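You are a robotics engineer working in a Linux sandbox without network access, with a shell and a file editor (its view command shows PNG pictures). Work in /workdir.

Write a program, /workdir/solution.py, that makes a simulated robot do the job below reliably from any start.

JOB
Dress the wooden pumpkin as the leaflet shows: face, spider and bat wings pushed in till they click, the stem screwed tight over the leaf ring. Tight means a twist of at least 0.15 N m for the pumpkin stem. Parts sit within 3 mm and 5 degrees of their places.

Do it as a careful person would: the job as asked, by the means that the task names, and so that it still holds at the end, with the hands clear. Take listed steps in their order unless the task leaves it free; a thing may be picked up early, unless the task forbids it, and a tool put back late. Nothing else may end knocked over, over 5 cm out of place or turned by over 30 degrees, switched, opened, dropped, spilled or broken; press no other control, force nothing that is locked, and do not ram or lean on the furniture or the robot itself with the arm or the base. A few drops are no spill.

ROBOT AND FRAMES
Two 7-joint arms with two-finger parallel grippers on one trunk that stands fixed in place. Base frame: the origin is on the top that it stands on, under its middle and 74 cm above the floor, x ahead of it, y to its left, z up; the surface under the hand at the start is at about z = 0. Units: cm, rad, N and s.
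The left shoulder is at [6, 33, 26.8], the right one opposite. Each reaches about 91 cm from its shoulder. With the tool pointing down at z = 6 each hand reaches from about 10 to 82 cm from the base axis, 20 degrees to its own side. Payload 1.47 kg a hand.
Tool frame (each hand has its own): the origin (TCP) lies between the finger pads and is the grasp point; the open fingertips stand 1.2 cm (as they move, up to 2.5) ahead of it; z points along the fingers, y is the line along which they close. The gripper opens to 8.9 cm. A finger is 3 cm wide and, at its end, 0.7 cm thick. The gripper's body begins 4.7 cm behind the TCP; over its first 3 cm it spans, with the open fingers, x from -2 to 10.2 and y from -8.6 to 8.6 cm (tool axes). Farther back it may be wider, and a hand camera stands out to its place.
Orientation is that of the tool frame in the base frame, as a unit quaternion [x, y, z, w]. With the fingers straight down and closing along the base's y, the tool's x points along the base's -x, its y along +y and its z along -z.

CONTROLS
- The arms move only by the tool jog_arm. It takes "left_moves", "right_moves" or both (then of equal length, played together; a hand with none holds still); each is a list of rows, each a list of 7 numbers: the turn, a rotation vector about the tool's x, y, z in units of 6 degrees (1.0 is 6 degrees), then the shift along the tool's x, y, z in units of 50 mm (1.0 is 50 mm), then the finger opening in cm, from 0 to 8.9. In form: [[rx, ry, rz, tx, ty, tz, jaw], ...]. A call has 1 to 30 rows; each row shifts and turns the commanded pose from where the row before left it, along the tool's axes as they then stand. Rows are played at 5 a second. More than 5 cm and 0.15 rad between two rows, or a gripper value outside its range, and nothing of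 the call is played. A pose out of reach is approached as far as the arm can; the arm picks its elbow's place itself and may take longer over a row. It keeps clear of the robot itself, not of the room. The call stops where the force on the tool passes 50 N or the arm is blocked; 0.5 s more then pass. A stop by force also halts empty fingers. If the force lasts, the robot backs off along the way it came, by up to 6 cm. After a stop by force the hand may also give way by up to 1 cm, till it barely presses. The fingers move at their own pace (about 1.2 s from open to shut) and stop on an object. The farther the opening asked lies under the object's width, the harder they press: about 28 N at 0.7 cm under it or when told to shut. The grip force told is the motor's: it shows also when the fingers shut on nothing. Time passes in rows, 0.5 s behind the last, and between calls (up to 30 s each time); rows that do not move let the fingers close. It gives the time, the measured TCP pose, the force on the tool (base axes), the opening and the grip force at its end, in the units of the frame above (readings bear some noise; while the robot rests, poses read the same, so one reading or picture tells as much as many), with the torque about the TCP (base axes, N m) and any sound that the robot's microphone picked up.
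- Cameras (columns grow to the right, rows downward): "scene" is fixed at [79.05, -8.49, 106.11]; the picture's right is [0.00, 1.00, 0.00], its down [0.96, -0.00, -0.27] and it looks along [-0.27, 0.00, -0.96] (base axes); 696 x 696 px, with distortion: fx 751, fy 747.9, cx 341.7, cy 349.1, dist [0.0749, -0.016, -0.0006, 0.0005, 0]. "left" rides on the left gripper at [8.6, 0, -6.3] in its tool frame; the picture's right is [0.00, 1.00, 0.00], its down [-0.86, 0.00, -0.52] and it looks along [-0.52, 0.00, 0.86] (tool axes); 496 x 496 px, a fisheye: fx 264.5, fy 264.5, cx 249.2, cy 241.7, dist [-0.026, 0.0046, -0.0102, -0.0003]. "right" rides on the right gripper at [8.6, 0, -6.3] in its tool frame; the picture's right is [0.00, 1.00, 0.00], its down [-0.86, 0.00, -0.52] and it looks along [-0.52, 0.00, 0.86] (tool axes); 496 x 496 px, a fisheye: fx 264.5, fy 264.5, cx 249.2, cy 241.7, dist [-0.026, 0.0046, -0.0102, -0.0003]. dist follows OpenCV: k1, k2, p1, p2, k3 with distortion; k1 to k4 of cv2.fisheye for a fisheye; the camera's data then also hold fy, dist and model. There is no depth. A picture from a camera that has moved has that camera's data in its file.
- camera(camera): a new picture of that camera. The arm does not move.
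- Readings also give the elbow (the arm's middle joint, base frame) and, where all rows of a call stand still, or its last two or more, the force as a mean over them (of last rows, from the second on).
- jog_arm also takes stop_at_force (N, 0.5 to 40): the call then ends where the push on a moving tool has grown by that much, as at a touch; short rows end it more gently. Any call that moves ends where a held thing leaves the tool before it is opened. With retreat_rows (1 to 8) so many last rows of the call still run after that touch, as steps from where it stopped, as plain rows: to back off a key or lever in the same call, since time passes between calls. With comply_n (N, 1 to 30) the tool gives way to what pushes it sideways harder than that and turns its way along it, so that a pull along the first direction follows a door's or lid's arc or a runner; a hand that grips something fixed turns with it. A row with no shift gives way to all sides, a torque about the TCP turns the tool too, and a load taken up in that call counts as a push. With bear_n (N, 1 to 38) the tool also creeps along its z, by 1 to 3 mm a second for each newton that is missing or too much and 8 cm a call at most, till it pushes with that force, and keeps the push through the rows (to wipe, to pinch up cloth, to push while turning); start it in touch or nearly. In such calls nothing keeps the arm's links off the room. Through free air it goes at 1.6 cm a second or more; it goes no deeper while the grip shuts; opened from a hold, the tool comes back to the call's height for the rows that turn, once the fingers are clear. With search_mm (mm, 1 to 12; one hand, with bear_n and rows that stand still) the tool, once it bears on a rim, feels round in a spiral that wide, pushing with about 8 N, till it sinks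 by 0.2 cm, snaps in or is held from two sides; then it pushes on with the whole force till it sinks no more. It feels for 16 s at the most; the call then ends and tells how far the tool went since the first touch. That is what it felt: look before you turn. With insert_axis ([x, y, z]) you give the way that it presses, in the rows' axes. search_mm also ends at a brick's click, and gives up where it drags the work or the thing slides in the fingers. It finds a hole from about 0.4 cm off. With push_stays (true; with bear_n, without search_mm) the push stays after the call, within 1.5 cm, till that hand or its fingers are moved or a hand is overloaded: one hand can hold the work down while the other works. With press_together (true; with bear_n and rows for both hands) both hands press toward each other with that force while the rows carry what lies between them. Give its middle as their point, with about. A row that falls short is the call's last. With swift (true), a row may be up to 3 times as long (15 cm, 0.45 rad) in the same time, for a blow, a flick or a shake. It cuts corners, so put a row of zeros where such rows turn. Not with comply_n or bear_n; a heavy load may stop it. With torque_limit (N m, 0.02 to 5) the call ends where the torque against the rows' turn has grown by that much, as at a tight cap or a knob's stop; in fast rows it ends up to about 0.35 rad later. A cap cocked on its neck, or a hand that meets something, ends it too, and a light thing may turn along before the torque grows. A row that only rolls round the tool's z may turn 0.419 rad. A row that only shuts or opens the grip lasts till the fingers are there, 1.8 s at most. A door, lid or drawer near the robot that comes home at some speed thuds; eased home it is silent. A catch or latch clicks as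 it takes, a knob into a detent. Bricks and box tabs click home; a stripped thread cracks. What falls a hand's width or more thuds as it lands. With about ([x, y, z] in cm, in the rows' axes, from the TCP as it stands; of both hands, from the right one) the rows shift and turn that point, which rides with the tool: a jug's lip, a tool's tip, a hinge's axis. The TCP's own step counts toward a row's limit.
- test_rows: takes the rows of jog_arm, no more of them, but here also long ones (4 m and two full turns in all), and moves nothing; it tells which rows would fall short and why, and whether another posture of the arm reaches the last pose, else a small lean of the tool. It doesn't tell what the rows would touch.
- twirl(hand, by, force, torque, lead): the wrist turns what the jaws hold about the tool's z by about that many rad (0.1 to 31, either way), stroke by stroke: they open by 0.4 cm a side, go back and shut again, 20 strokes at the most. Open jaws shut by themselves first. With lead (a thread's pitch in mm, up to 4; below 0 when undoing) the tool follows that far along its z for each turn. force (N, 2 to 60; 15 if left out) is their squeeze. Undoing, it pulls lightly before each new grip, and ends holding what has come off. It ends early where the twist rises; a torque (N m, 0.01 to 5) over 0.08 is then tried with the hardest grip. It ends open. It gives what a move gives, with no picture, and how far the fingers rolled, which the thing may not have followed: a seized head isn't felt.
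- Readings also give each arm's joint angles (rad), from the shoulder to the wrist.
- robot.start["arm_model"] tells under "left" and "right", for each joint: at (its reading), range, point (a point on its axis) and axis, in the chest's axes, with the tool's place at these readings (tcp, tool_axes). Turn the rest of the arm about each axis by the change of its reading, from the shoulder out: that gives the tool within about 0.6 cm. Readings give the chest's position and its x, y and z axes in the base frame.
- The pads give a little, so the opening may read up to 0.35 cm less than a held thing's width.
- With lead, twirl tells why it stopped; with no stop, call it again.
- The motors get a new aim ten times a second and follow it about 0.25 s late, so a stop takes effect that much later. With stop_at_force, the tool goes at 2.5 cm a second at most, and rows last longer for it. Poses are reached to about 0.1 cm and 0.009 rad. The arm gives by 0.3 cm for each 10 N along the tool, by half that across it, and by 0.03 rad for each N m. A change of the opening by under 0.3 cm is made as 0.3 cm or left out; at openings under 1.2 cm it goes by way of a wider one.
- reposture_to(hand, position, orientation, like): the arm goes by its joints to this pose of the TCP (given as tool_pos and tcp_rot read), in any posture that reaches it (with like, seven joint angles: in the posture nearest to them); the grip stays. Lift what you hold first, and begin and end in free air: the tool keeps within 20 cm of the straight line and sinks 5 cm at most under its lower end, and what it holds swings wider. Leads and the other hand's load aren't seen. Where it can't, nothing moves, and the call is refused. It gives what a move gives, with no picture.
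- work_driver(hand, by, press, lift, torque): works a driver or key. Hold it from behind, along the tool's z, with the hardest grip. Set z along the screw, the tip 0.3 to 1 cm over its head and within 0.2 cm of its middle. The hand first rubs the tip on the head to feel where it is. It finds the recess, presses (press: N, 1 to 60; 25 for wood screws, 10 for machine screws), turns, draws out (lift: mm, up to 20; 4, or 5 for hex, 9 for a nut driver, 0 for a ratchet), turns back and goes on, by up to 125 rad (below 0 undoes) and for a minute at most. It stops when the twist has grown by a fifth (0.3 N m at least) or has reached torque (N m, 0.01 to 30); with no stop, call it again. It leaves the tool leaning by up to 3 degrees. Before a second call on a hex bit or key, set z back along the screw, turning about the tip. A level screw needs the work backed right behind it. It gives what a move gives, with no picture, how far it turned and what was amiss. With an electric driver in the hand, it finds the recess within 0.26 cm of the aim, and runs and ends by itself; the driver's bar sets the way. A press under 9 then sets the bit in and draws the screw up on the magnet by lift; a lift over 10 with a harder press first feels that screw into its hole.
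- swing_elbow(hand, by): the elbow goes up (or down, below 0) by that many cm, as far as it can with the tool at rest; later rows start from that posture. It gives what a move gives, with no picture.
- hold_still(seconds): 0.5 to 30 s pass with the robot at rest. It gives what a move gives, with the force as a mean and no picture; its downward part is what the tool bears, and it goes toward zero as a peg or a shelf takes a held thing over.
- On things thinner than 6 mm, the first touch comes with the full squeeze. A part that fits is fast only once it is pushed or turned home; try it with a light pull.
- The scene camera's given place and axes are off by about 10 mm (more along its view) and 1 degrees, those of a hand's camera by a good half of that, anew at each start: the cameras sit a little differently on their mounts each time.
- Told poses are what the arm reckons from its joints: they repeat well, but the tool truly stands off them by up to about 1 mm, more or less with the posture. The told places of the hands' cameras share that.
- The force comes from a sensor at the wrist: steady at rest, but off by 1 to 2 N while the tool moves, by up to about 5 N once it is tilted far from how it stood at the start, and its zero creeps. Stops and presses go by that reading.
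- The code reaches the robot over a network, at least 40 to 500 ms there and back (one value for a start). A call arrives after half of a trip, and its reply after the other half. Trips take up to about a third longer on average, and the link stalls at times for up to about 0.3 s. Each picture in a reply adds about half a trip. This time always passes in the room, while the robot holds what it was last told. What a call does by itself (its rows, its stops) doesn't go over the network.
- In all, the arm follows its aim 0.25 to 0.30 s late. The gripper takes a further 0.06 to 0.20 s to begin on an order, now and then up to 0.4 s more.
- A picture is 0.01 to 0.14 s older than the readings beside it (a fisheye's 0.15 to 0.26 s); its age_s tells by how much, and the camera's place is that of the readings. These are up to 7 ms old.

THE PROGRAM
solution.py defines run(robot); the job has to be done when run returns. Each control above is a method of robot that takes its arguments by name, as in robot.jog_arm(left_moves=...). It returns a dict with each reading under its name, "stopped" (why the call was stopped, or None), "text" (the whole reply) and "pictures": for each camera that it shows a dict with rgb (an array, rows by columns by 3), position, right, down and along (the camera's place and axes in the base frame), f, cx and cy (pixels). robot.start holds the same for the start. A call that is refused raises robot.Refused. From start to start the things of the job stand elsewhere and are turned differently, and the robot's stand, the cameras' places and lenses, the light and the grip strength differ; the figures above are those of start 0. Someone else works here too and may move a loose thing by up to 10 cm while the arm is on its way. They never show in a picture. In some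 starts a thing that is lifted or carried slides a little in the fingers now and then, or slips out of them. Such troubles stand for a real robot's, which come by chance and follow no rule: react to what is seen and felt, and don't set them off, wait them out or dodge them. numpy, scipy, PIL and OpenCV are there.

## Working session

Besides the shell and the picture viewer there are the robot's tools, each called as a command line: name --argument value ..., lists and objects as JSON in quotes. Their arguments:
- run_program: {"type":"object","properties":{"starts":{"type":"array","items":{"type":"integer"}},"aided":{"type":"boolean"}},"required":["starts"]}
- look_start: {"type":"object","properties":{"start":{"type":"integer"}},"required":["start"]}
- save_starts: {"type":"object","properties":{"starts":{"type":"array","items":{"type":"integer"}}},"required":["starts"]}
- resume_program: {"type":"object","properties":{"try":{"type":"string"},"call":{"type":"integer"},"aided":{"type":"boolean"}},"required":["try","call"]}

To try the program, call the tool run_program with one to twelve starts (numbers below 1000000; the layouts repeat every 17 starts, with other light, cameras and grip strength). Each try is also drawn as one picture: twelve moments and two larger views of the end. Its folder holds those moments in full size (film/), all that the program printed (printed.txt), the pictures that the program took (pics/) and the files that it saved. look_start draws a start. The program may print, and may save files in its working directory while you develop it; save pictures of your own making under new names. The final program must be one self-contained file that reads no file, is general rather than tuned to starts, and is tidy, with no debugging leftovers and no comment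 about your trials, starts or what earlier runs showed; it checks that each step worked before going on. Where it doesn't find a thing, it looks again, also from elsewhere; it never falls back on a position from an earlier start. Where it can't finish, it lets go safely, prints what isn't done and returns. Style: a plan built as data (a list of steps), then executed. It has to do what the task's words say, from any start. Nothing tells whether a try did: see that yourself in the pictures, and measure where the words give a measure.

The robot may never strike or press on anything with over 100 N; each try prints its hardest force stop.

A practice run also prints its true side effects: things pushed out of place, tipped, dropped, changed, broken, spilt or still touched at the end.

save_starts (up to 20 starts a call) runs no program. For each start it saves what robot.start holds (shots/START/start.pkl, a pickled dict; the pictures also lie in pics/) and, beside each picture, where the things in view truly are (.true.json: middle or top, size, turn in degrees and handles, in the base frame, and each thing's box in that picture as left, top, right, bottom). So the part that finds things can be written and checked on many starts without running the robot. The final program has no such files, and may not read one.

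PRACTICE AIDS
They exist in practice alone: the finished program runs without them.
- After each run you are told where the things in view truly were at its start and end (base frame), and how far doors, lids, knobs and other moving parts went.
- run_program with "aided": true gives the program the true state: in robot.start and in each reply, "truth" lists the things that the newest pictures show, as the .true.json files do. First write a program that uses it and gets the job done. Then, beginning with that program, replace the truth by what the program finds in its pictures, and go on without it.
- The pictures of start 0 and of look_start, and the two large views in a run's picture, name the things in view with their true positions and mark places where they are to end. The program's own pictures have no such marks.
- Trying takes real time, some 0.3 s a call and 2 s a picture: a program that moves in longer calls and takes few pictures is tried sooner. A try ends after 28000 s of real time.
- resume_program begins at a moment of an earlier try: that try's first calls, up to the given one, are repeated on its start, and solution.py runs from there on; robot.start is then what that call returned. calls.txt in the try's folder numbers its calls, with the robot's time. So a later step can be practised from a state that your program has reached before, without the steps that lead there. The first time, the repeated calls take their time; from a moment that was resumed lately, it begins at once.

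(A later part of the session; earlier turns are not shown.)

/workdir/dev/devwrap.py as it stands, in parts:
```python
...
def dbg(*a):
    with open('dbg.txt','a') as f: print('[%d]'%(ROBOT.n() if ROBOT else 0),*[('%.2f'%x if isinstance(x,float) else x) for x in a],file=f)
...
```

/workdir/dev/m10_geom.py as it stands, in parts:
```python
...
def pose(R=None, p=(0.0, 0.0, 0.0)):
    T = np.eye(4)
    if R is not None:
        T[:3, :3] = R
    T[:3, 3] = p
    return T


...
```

```bash
cd /workdir; cat > dev/l.sh <<'E'
#!/bin/bash
# short view of a debug log: l.sh RUN [extra grep -v pattern]
sed 's/  */ /g; s/\[ /[/g; s/ \]/]/g; s/-0\. /0 /g; s/\b0\./\./g; s/the force on the tool changed by as much as was asked/touch/; s/; the commanded pose.*//; s/it sank and bears again, or is held from two sides/sank/' /workdir/runs/$1/dbg.txt | grep -v "\] press \|identify [a-z]*$${2:+\\|$2}" | cut -c1-${W:-150}
E
chmod +x dev/l.sh; sed -i 's/\$\${2/\\$${2/' dev/l.sh; dev/l.sh 020_start18 'follow\|ways'
```

```text
[0] ===== 0 push_in nose t 0 real 0
[11] mount left [.16 .11 .38 -.32 .57 .11] .84
[20] mount right [-.33 .42 .49 .03 .25 .26] .86
[20] survey leaflet [23.97 -3.51 .05] bin [34.81 53.46 .12] pumpkin [48.63 -.71 -.11] board [51.94 28.05 .] board [51.91 -22.08 .] nose [66.98 -23.55 
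[25] identify nose nose 1.67/.81 89 nose .90/.60 90 nose .89/.62 89 nose .72/.59 89 nose .06/.39 67
[25] pick right 1.55 1.38 fit False pass True .96 2.36 [. -1. .] lean 0 ERR [-.07 -.01 -.04] tilt 89/90 yaw -122/-122
[32] grasp right .96 1.00
[34] load nose .89 66.32 1 [-.02 .01 .04 .03 -.37 -.03] ERR [-.14 . -.14] tilt 88/90 yaw -122/-122
[34] meeting .84 [47. -14. 15.] [. -.7 -.72] [0 .71 -.7]
[39] load nose .66 174.58 1 [-.02 0 .08 .03 1.05 .01] ERR [-.02 .02 -.03] tilt 45/46 yaw -180/-180
[42] load nose .60 207.79 1 [-.02 .01 .02 .07 .31 .07] ERR [-.03 .06 -.02] tilt 46/46 yaw 180/-180
[44] grasp left 2.20 2.40
[48] load nose .82 325.27 1 [-.1 -.01 -.04 .05 1.4 -.09] ERR [-.07 .15 .] tilt 47/46 yaw -180/-180
[50] load nose .90 182.31 1 [-.02 0 . .14 1.6 -.16] ERR [-.07 .14 .] tilt 49/46 yaw -180/-180
[56] pumpkin .04 505.21 7 [.4 .58 .11 .01 0 -7.07] [48.01 -.4 . -.05 -.01 91.47] TRUE [51.0, 5.1, 7.1] 97.0 0
[56] SETBACK the pumpkin is not where it was attempt push_in hold_pumpkin check_pumpkin lose
[71] survey bin [34.81 53.46 .12] board [51.94 28.05 .] board [51.91 -22.08 .] nose [.3 -.01 2.77] leaflet [24.05 -3.62 .06] pumpkin [50.99 4.96 -.02]
[80] survey board [51.94 28.05 .] board [51.91 -22.08 .] nose [.3 -.01 2.77] leaflet [24.07 -3.66 .06] bin [82.3 -62.76 -.02] pumpkin [50.97 4.96 -.] 
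[81] load nose .79 182.00 1 [-.01 . .01 -.19 -.4 .12] ERR [-.06 .17 .09] tilt 3/1 yaw 161/161
[86] pumpkin .73 559.88 1 [.18 -.02 -.06 .1 .04 .02] [50.97 5.14 -.06 .04 .12 96.92] TRUE [51.0, 5.1, 7.1] 97.0 0
[88] grasp right 1.00 .95
[94] load nose .76 267.28 1 [-.04 0 .05 -.25 .07 -.06] ERR [-.04 .15 -.11] tilt 58/56 yaw 165/165
[94] pumpkin .83 540.54 1 [.03 -.33 .04 -.03 .04 -1.89] [51.02 5.47 -.02 .06 .08 162.65] TRUE [51.0, 5.3, 7.1] 163.0 0
[97] load nose .67 323.97 1 [-.05 -.01 .05 -.07 -.58 -.15] ERR [-.03 .08 -.15] tilt 57/56 yaw 163/163
[97] pumpkin .85 1080.79 1 [.01 .01 -.01 .01 .02 -.03] [51.01 5.47 -.03 .04 .09 162.62] TRUE [51.0, 5.3, 7.1] 163.0 0
[100] load nose .68 298.57 1 [-.02 -.01 .02 -.12 -.07 -.08] ERR [-.04 .07 -.23] tilt 58/57 yaw 163/163
[100] pumpkin .86 1587.06 1 [. . -.01 0 -.02 -.01] [51.01 5.46 -.04 .07 .09 162.61] TRUE [51.0, 5.3, 7.1] 163.0 0
[102] <jog_arm> stopped in row 9 (left hand): touch
[102] slide 1.25 [-.1 .2 -.6]
[103] <jog_arm> the left tool went since the first touch: [-.26, -.8, -.34] | stopped in row 10 (left hand): sank
[103] searched [-.12 .06 .39 -.27 1.09 .13] [.91 6.9 1.55]
[113] <jog_arm> heard: snap
[118] in nose True ERR [-.16 .16 -.02] tilt 58/58 yaw 163/162
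[120] ===== 1 push_in mouth t 264 real 515
[142] survey leaflet [23.96 -3.53 .04] bin [34.79 53.46 .13] pumpkin [51.03 5.36 -.05] board [51.94 28.04 .] board [51.91 -22.08 .] mouth [65.79 39.08
[147] identify mouth mouth 4.03/.73 90 mouth 4.02/.72 90 mouth 1.37/.51 89 mouth .52/.41 66 mouth .45/.40 67
[147] pick left 6.95 6.79 fit False pass False 1.33 2.73 [-.26 -.97 .] lean 15 ERR [-.11 .09 .] tilt 90/90 yaw -176/-176
[154] grasp left 1.33 1.40
[156] load mouth .79 127.78 1 [.09 0 .07 -.03 -4.89 .01] ERR [-.19 .07 -.11] tilt 91/90 yaw -177/-177
[156] meeting .94 [47. -14. 15.] [. .7 -.72] [0 -.44 -.9]
[162] load mouth .81 337.88 1 [.01 -.01 .01 -.13 -.59 -.28] ERR [-.13 -.09 .01] tilt 90/90 yaw -90/-90
[165] load mouth .77 375.93 1 [-.02 -.01 .01 -.09 -1.17 -.19] ERR [-.13 -.11 .01] tilt 90/90 yaw -90/-90
[167] grasp right .68 .72
[171] load mouth .62 278.89 1 [.06 0 .02 .2 .92 -.35] ERR [-.13 -.09 .] tilt 91/90 yaw -91/-90
[173] load mouth .51 50.29 1 [0 -.01 -.01 .14 -.78 -.2] ERR [-.13 -.09 .01] tilt 90/90 yaw -90/-90
[173] meeting .89 [47. -14. 15.] [. -.7 -.72] [-.01 .72 -.69]
[178] load mouth .83 323.15 1 [.02 .02 .1 .13 .15 .44] ERR [-.05 -.03 -.07] tilt 44/44 yaw -90/-90
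[181] load mouth .80 404.94 1 [.06 .02 .08 -.1 .18 .16] ERR [-.07 -.03 -.16] tilt 44/44 yaw -90/-90
[183] grasp left 5.54 5.60
[187] load mouth .88 588.15 1 [-.12 -.01 -.13 .41 .71 .47] ERR [-.14 .07 .] tilt 44/44 yaw -91/-90
[189] load mouth .86 446.19 1 [-.02 -.01 .01 .28 -.01 .41] ERR [-.16 .08 -.02] tilt 44/44 yaw -91/-90
[195] pumpkin .62 615.98 7 [.01 0 -.03 .01 -.11 .18] [51.02 5.36 -.07 .03 -.06 161.84] TRUE [51.1, 5.3, 7.1] 162.0 0
[197] grasp right 1.00 .95
[200] load mouth .87 576.10 1 [-.06 .01 .05 -.37 .44 -.47] ERR [-.01 .16 -.15] tilt 58/57 yaw 162/162
[200] pumpkin .66 458.12 7 [-.24 -.13 .05 .01 . 2.95] [51.29 5.41 -.03 .02 -.06 164.8] TRUE [51.3, 5.3, 7.1] 165.0 0
[203] load mouth .75 615.29 1 [-.02 . .02 .03 -.75 -.29] ERR [-.04 .09 -.14] tilt 57/57 yaw 165/165
[203] pumpkin .66 995.35 7 [0 .02 -.01 .02 .03 -.02] [51.29 5.4 -.04 -.01 -.02 164.78] TRUE [51.3, 5.3, 7.1] 165.0 0
[206] load mouth .75 604.34 1 [0 0 . .07 -.26 .24] ERR [-.01 .07 -.23] tilt 58/58 yaw 165/165
[206] pumpkin .66 1553.61 7 [0 .01 -.01 .07 .02 -.01] [51.29 5.39 -.05 -.03 .08 164.77] TRUE [51.3, 5.3, 7.1] 165.0 0
[208] slide .16 [.6 2.4 -2.]
[222] <jog_arm> stopped in row 5 (left hand): touch
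[233] <jog_arm> heard: snap
[237] in mouth True ERR [.02 .12 .01] tilt 58/58 yaw 165/165
[239] <jog_arm> stopped in row 4 (right hand): the held thing left the tool
[240] ===== 2 push_in left eye t 485 real 926
[246] identify eye eye 4.23/.94 62 eye .65/.46 89 eye .26/.41 90 eye .00/.33 179 spider .00/.09 155
[246] pick right 2.33 1.90 fit True pass False 2.66 4.06 [. . -1.] lean 62 ERR [-.1 -.13 -.01] tilt 63/64 yaw 69/22
[254] grasp right 2.66 2.65
[256] load eye .67 246.57 1 [-.03 -.01 -.01 -.22 .59 -.04] ERR [.01 -.2 -.06] tilt 64/64 yaw 69/22
[261] pumpkin .60 474.42 7 [-.01 .04 -.01 -.24 -.05 .32] [51.29 5.35 -.06 -.01 -.28 165.09] TRUE [51.3, 5.3, 7.1] 165.0 0
[263] grasp left 1.00 .95
[269] load eye .64 365.44 1 [.02 . -.01 .28 -.19 -.04] ERR [0 -.21 .05] tilt 58/58 yaw 43/14
[269] pumpkin .71 667.26 1 [-.02 -.26 .04 -.39 .02 -4.68] [51.27 5.09 -.02 -.2 -.01 -4.44] TRUE [51.3, 5.4, 7.1] -4.0 0
[272] load eye .73 378.78 1 [-.02 0 .01 -.08 .16 -.02] ERR [.01 -.2 -.04] tilt 58/58 yaw 38/9
[272] pumpkin .69 1202.23 7 [0 -.01 -.01 -.09 . -.] [51.26 5.08 -.04 -.28 . -4.45] TRUE [51.3, 5.4, 7.1] -4.0 0
[275] load eye .73 350.08 1 [-.03 . .02 -.09 .41 -.] ERR [.03 -.26 -.1] tilt 58/57 yaw 38/9
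[275] pumpkin .69 1799.54 7 [0 -.01 -.01 -.06 .04 .03] [51.26 5.07 -.05 -.34 .04 -4.42] TRUE [51.3, 5.4, 7.1] -4.0 0
[277] <jog_arm> stopped in row 8 (right hand): touch
[277] slide 1.35 [1. 1. .3]
[278] <jog_arm> the right tool went since the first touch: [.1, 1.09, -.66] | stopped in row 10 (right hand): sank
[278] searched [-.02 -.08 .09 -.46 .25 .04] [.15 -2.85 2.38]
[286] <jog_arm> heard: snap
[291] in left eye True ERR [-.16 -.3 .05] tilt 58/58 yaw 38/10
[293] ===== 3 park left t 572 real 1114
[294] ===== 4 park right t 574 real 1116
```

```bash
cd /workdir && ls dev && wc -l dev/m*.py
```

```text
a1.py
a10.py
a11.py
a12.py
a13.py
a14.py
a15.py
a16.py
a17.py
a18.py
a19.py
a2.py
a20.py
a21.py
a22.py
a23.py
a24.py
a25.py
a26.py
a27.py
a28.py
a29.py
a3.py
a30.py
a31.py
a32.py
a33.py
a34.py
a4.py
a5.py
a6.py
a7.py
a8.py
a9.py
b.sh
base0.py
c13.pkl
cal0.py
col.npy
col2.pkl
dev9.py
devwrap.py
e1.py
e10.py
e11.py
e12.py
e13.py
e14.py
e2.py
e20.py
e3.py
e4.py
e5.py
e6.py
e7.py
e8.py
e9.py
ed.py
fake.py
fake2.py
furn.pkl
head0.py
id1.pkl
id2.pkl
k0.py
kin0.py
l.sh
layouts.pkl
m00_head.py
m10_geom.py
m20_shapes.py
m25_toy.py
m30_view.py
m35_find.py
m40_arm.py
m45_grip.py
m50_rig.py
m60_scout.py
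m70_carry.py
m80_dress.py
m90_run.py
mont.py
mounts.pkl
o1.txt
o2.txt
old_m30.txt
sift.pkl
t0.py
t1.py
truth.py
view0.py
x9.py
    18 dev/m00_head.py
   108 dev/m10_geom.py
   123 dev/m20_shapes.py
   100 dev/m25_toy.py
   311 dev/m30_view.py
   211 dev/m35_find.py
   138 dev/m40_arm.py
   115 dev/m45_grip.py
   254 dev/m50_rig.py
   170 dev/m60_scout.py
   160 dev/m70_carry.py
   255 dev/m80_dress.py
    30 dev/m90_run.py
    13 dev/mont.py
  2006 total
```

```bash
cd /workdir/dev && cat m00_head.py m10_geom.py m20_shapes.py m25_toy.py
```

```text
"""Dress the wooden peg pumpkin as its leaflet shows."""

import collections
import contextlib
import copy
import functools
import itertools
import time

import cv2
import numpy as np
from scipy import ndimage, signal
from scipy.optimize import linear_sum_assignment
from scipy.sparse.csgraph import dijkstra
from scipy.spatial import ConvexHull, cKDTree
from scipy.spatial.distance import cdist
from scipy.spatial.transform import Rotation

# ---------------------------------------------------------------- geometry

HANDS = ("left", "right")
X, Y, Z = np.eye(3)


def other(hand):
    return HANDS[hand == "left"]


def side_of(hand):
    return 1.0 if hand == "left" else -1.0


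def first(items):
    return items[0]


def unless(allowed):
    """No cost where something is allowed, and an endless one where it is not."""
    return np.where(allowed, 0.0, np.inf)


def unit(v):
    v = np.asarray(v, float)
    return v / np.maximum(np.linalg.norm(v, axis=-1, keepdims=True), 1e-12)


def wrap(angle):
    return (angle + np.pi) % (2 * np.pi) - np.pi


def heading(angle):
    return np.array([np.cos(angle), np.sin(angle), 0.0])


def turn(vector):
    return Rotation.from_rotvec(vector).as_matrix()


def turn_vector(R):
    return Rotation.from_matrix(R[..., :3, :3]).as_rotvec()


def pose(R=None, p=(0.0, 0.0, 0.0)):
    T = np.eye(4)
    if R is not None:
        T[:3, :3] = R
    T[:3, 3] = p
    return T


def shift(p):
    return pose(None, p)


def spin(vector):
    return pose(turn(vector))


def inv(T):
    return pose(T[:3, :3].T, -T[:3, :3].T @ T[:3, 3])


def apply(T, points):
    return np.asarray(points, float) @ T[:3, :3].T + T[:3, 3]


def carry(poses, points):
    """The points as placed by each of many poses."""
    poses = np.asarray(poses)
    return points @ np.swapaxes(poses[..., :3, :3], -1, -2) + poses[..., None, :3, 3]


def frame(z, x):
    """Axes with the given z, and x as near to the given one as can be."""
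    z = unit(z)
    x = unit(np.asarray(x, float) - z * np.dot(x, z))
    return np.column_stack([x, np.cross(z, x), z])


def nudge(T, step):
    """The pose shifted by step[:3] and turned by step[3:], in its own axes."""
    return T @ pose(turn(step[3:]), step[:3])


def gap(A, B):
    """Distance and angle between two poses."""
    D = inv(A) @ B
    return np.linalg.norm(D[:3, 3]), np.linalg.norm(turn_vector(D))


def between(A, B, share):
    D = inv(A) @ B
    return A @ pose(turn(turn_vector(D) * share), D[:3, 3] * share)


def yaw_of(T):
    return np.arctan2(T[1, 0], T[0, 0])


def upright(x, y, yaw, z=0.0):
    return pose(turn(Z * yaw), (x, y, z))


def downward(p, yaw):
    """Tool pose with the fingers down and the camera toward the heading yaw."""
    return pose(frame(-Z, heading(yaw)), p)
# ---------------------------------------------------------------- shapes

AIR, DARK, WHITE, PEG, ORANGE, HOLE, PURPLE, GREEN, BROWN, WOOD, PAPER, TEAL, UNKNOWN = range(13)


class Shape:
    """A solid made of convex pieces, each given as (material, points)."""

    def __init__(self, pieces, spacing=0.14):
        self.pieces = [(material, np.asarray(points, float)) for material, points in pieces]
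        self.materials = np.array([material for material, _ in pieces])
        self.hulls = [ConvexHull(points) for _, points in self.pieces]
        planes = [np.unique(hull.equations.round(7), axis=0) for hull in self.hulls]
        self.planes = np.vstack(planes)
        self.starts = np.cumsum([0] + [len(p) for p in planes[:-1]])
        self.corners = np.vstack([hull.points[hull.vertices] for hull in self.hulls])
        self.middle = (self.corners.min(0) + self.corners.max(0)) / 2
        self.half = self.corners.max(0) - self.middle
        self.radius = np.linalg.norm(self.corners - self.middle, axis=1).max()
        self.spacing = spacing
        head = np.vstack([points for material, points in self.pieces if material != PEG])
        self.head = (head.min(0) + head.max(0)) / 2

    def edges(self):
        """Dots along all edges: place, direction, the two faces' normals, material, length."""
        rows = []
        for material, hull in zip(self.materials, self.hulls):
            for face, k in np.argwhere(hull.neighbors > np.arange(len(hull.neighbors))[:, None]):
                n1, n2 = hull.equations[[face, hull.neighbors[face, k]], :3]
                if n1 @ n2 < 0.99999:
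                    a, b = hull.points[np.delete(hull.simplices[face], k)]
                    length = np.linalg.norm(b - a)
                    count = max(1, round(length / self.spacing))
                    rest = [*unit(b - a), *n1, *n2, material, length / count]
                    rows += [[*(a + (b - a) * (i + 0.5) / count), *rest] for i in range(count)]
        rows = np.array(rows)
        return (*np.split(rows[:, :12], 4, axis=1), rows[:, 12].astype(int), rows[:, 13])

    def skin(self):
        """Points spread over the surface."""
        step, points = 2 * self.spacing, []
        for hull in self.hulls:
            for a, b, c in hull.points[hull.simplices]:
                n = int(max(np.linalg.norm([a - b, b - c, c - a], axis=1)) / step * 1.5) + 1
                i, j = np.triu_indices(n + 1)
                points.append(a + np.outer(i, b - a) / n + np.outer(n - j, c - a) / n)
        points = np.vstack([self.edges[0], *points])
        spread = np.unique(np.round(points / step), axis=0, return_index=True)[1]
        return np.vstack([np.unique(self.corners, axis=0), points[spread]])

    def fences(self):
        """Each piece's faces, with more planes laid against its corners."""
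        ways = unit(np.delete(box(*[(-1, 0, 1)] * 3), 13, axis=0))
        faces = np.split(self.planes, self.starts[1:])
        return np.vstack([np.r_[own, np.c_[ways, -(points @ ways.T).max(0)]]
                          for own, (_, points) in zip(faces, self.pieces)]).T.copy()

    def rests(self):
        """The directions that point down in the ways that the solid can lie on a table."""
        weights = [hull.volume for hull in self.hulls]
        arms = self.corners - np.average([points.mean(0) for _, points in self.pieces], 0, weights)
        faces = np.unique(ConvexHull(arms).equations.round(5), axis=0)
        rocked = unit(faces[:, None, :3] + 0.01 * np.r_[np.eye(3), -np.eye(3)])
        return faces[((rocked @ arms.T).max(2) > -faces[:, 3:] - 1e-4).all(1), :3]

    def distance(self, points):
        """A close lower bound of each point's distance from the solid; below zero inside it."""
        starts = self.starts + 26 * np.arange(len(self.starts))
        found = [np.maximum.reduceat(some @ self.fences[:3] + self.fences[3], starts, axis=1).min(1)
                 for some in np.array_split(points.reshape(-1, 3), points.size // 1500 + 1)]
        return np.concatenate(found).reshape(points.shape[:-1])

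    def cast(self, eye, rays):
        """How far each ray goes until it meets the solid, and the material that it meets."""
        depth, material = np.full(len(rays), np.inf), np.full(len(rays), AIR)
        near = np.linalg.norm(np.cross(self.middle - eye, rays), axis=1) < self.radius
        if near.any():
            slope = rays[near] @ self.planes[:, :3].T + 1e-12
            t = -(self.planes[:, :3] @ eye + self.planes[:, 3]) / slope
            enter = np.maximum.reduceat(np.where(slope < 0, t, 0.0), self.starts, axis=1)
            leave = np.minimum.reduceat(np.where(slope > 0, t, np.inf), self.starts, axis=1)
            enter[(enter >= leave) | (enter <= 0)] = np.inf
            depth[near] = enter.min(1)
            material[near] = np.where(np.isfinite(depth[near]), self.materials[enter.argmin(1)], AIR)
        return depth, material


def box(x, y, z):
    return np.array(list(itertools.product(x, y, z)), float)


def prism(outline, low, high):
    return np.array([(x, y, z) for x, y in outline for z in (low, high)], float)


def lathe(profile, sides=24, phase=0.0):
    angles = phase + np.arange(sides) * 2 * np.pi / sides
    return np.array([r * heading(a) + z * Z for r, z in profile for a in angles])


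def oblong(half_x, half_y, rounding=0.0):
    corner = [(half_x, half_y) + rounding * (heading(a)[:2] - 1) for a in np.linspace(0, np.pi / 2, 4)]
    return np.unique([point * (x, y) for point in corner for x in (-1, 1) for y in (-1, 1)], axis=0)


def disc(radius):
    return lathe([(radius, 0.0)], 20)[:, :2]


def room_round(solids, centres, radii=0.0, enough=3.0):
    """How far balls stay from the table and from (shape, pose) pairs."""
    radii = np.broadcast_to(radii, centres.shape[:-1])
    room = np.minimum(centres[..., 2] - radii, enough)
    for shape, T in solids:
        local = (centres - T[:3, 3]) @ T[:3, :3]
        near = (np.abs(local - shape.middle) - shape.half).max(-1) < radii + enough
        if near.any():
            room[near] = np.minimum(room[near], shape.distance(local[near]) - radii[near])
    return room
# ---------------------------------------------------------------- the toy
# A part's frame lies under its head on the peg's axis: z points out of the pumpkin and y upward on it.

PEG_LENGTH, CROWN, STUD_TOP, RING_HEIGHT, STEM_HEIGHT, BOARD_TOP = 1.6, 12.2, 14.2, 0.9, 3.6, 2.2


def socket(azimuth, elevation, radius, height, aside=0.0):
    """A hole's frame in the pumpkin's, whose face looks along -y."""
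    azimuth, elevation = np.radians([azimuth, elevation])
    normal = heading(azimuth) * np.cos(elevation) + Z * np.sin(elevation)
    return pose(frame(normal, np.cross(Z, normal)), heading(azimuth) * radius + Z * height) @ shift(X * aside)


FACE = socket(-90, 32, 5.52, 7.58)
HOLES = {
    "nose": (FACE, oblong(0.545, 0.39)),
    "mouth": (FACE @ shift((0, -2.9, 0)), oblong(0.945, 0.39)),
    "left eye": (FACE @ shift((2.9, 2.3, 0)), disc(0.535)),
    "right eye": (FACE @ shift((-2.9, 2.3, 0)), disc(0.535)),
    "spider": (socket(42.3, 51.8, 5.84, 10.59), disc(0.535)),
    "left wing": (socket(0, 25, 7.85, 8.14, -0.4), oblong(0.45, 0.66)),
    "right wing": (socket(180, 25, 7.85, 8.14, 0.4), oblong(0.45, 0.66)),
}
SEATS = {**{name: seat for name, (seat, _) in HOLES.items()},
         "leaf ring": shift(CROWN * Z), "stem": shift((CROWN + RING_HEIGHT) * Z)}


def kind_of(name):
    return name.split()[-1]


@functools.lru_cache(maxsize=None)
def pumpkin_shape(fitted):
    """The pumpkin with the named parts on it."""
    body = lathe([(8.6 * np.cos(a), 6.1 + 6.8 * np.sin(a)) for a in np.linspace(-1.12, 1.12, 9)], 20)
    for seat in [shift(CROWN * Z)] + [seat for seat, _ in HOLES.values()]:
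        body -= np.maximum((body - seat[:3, 3]) @ seat[:3, 2], 0)[:, None] * seat[:3, 2]
    pieces = [(ORANGE, body), (PEG, prism(disc(0.495), CROWN - 0.1, STUD_TOP))]
    pieces += [(HOLE, apply(seat, prism(rim, -0.005, 0.01))) for name, (seat, rim) in HOLES.items() if name not in fitted]
    for name in fitted:
        own = [(UNKNOWN, prism(disc(2.9), 0, 0.8)), (GREEN, prism(disc(2.0), 0.8, RING_HEIGHT))]
        own = own if name == "leaf ring" else SHAPES[kind_of(name)].pieces
        pieces += [(material, apply(SEATS[name], points)) for material, points in own if material != PEG]
    return Shape(pieces)


def pegged(rim, *head):
    return Shape([(PEG, prism(rim, -PEG_LENGTH, 0.02)), *head], 0.1)


def mouth_shape():
    cuts = [[(2.77 * x, 0.45 + 0.68 * x * x), (2.77 * x, -1.18 + 1.27 * x * x)] for x in np.linspace(-1, 1, 7)]
    lips = [(DARK, prism(a + b, 0, 1.33)) for a, b in zip(cuts, cuts[1:])]
    teeth = [(WHITE, box((0.46 * s, 1.34 * s), (-0.24, 0.47), (1.3, 1.35))) for s in (-1, 1)]
    return pegged(oblong(0.88, 0.34), *lips, *teeth)


def spider_paint():
    """Rings of dots on the spider's back, and how bright its painted legs and eyes make each."""
    rings = [(1.28, 0.2), (1.28, 0.7), (1.26, 1.05), (1.19, 1.3), (1.06, 1.5), (0.93, 1.66), (0.75, 1.78)]
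    dots = lathe(rings, 180).reshape(len(rings), 180, 3)
    around = np.arctan2(dots[..., 1], dots[..., 0])
    legs = (np.cos(10 * around) < -0.6) & (np.abs(np.cos(around)) > 0.3) & (dots[..., 2] > 0.45)
    eyes = np.min([np.linalg.norm(dots - (x, -0.87, 1.67), axis=2) for x in (-0.3, 0.3)], axis=0) < 0.23
    return dots, np.maximum(0.4 * legs, eyes)


def wing_shape():
    rim = np.array([(1.05, 0), (1.78, 2.0), (2.72, 3.6), (2.17, 5.4), (0.35, 7.0), (-0.1, 5.8), (-1.4, 5.27),
                    (-0.98, 4.1), (-1.95, 3.0), (-1.12, 2.05), (-1.6, 0.93), (-1.07, 0)])
    plates = [(0, 1, 9, 10, 11), (1, 2, 3, 7, 8, 9), (2, 3, 5, 6, 7), (2, 3, 4, 5), (0, 1, 7, 9)]
    return pegged(oblong(0.4, 0.6), *[(PURPLE, np.roll(prism(rim[list(p)], -0.58, 0.58), 1, axis=1)) for p in plates])


def ring_shape():
    leaf = list(zip(np.linspace(-np.pi / 6, np.pi / 6, 7), (2.07, 2.35, 2.69, 2.89, 2.69, 2.35, 2.07)))
    leaves = [[(0, 0)] + [radius * heading(a + k * np.pi / 3)[:2] for a, radius in leaf] for k in range(6)]
    return Shape([(GREEN, prism(rim, 0, RING_HEIGHT)) for rim in leaves + [disc(2.0)]]
                 + [(UNKNOWN, prism(disc(0.55), -0.01, RING_HEIGHT + 0.01))])


PARTS = {**dict.fromkeys(("nose", "mouth", "eye", "spider"), (DARK, WHITE)),
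         "wing": (PURPLE,), "ring": (GREEN,), "stem": (BROWN,)}
ROUND = ("eye", "spider", "ring", "stem")
PEGGED = ("nose", "mouth", "eye", "spider", "wing")
SHAPES = {
    "nose": pegged(oblong(0.48, 0.33), (DARK, prism([(-1.14, -0.87), (1.14, -0.87), (-0.36, 0.87), (0.36, 0.87)], 0, 1.3))),
    "mouth": mouth_shape(),
    "eye": pegged(disc(0.49), (WHITE, lathe([(1.35, 0), (1.35, 1.19), (1.21, 1.33)], 20)),
                  (DARK, prism(disc(0.73), 1.3, 1.34))),
    "spider": pegged(disc(0.49), (DARK, lathe([(1.28, 0), (1.28, 0.95), (1.19, 1.3), (0.95, 1.65), (0.4, 1.9)], 16))),
    "wing": wing_shape(),
    "ring": ring_shape(),
    "stem": Shape([(BROWN, prism(disc(1.28), 0, STEM_HEIGHT))]),
    "leaflet": Shape([(PAPER, np.vstack([prism(oblong(21, 9.65), 0, 0.3), box((-21, 21), (4.3, 9.65), (26.5,))]))], 0.5),
    "board": Shape([(WOOD, prism(oblong(10.03, 13.02, 1.2), 0, BOARD_TOP))], 0.4),
    "board top": Shape([(WOOD, prism(oblong(10.03, 13.02, 1.2), 2.05, 2.1))], 0.4),
    "bin": Shape([(TEAL, np.vstack([prism(oblong(11.77, 10.54, 2.18), 7.0, 7.3), prism(oblong(11.2, 10.0, 2.0), 0, 0.1)])),
                  (UNKNOWN, prism(oblong(10.7, 9.5, 1.5), 7, 7.4))], 0.5),
}
```

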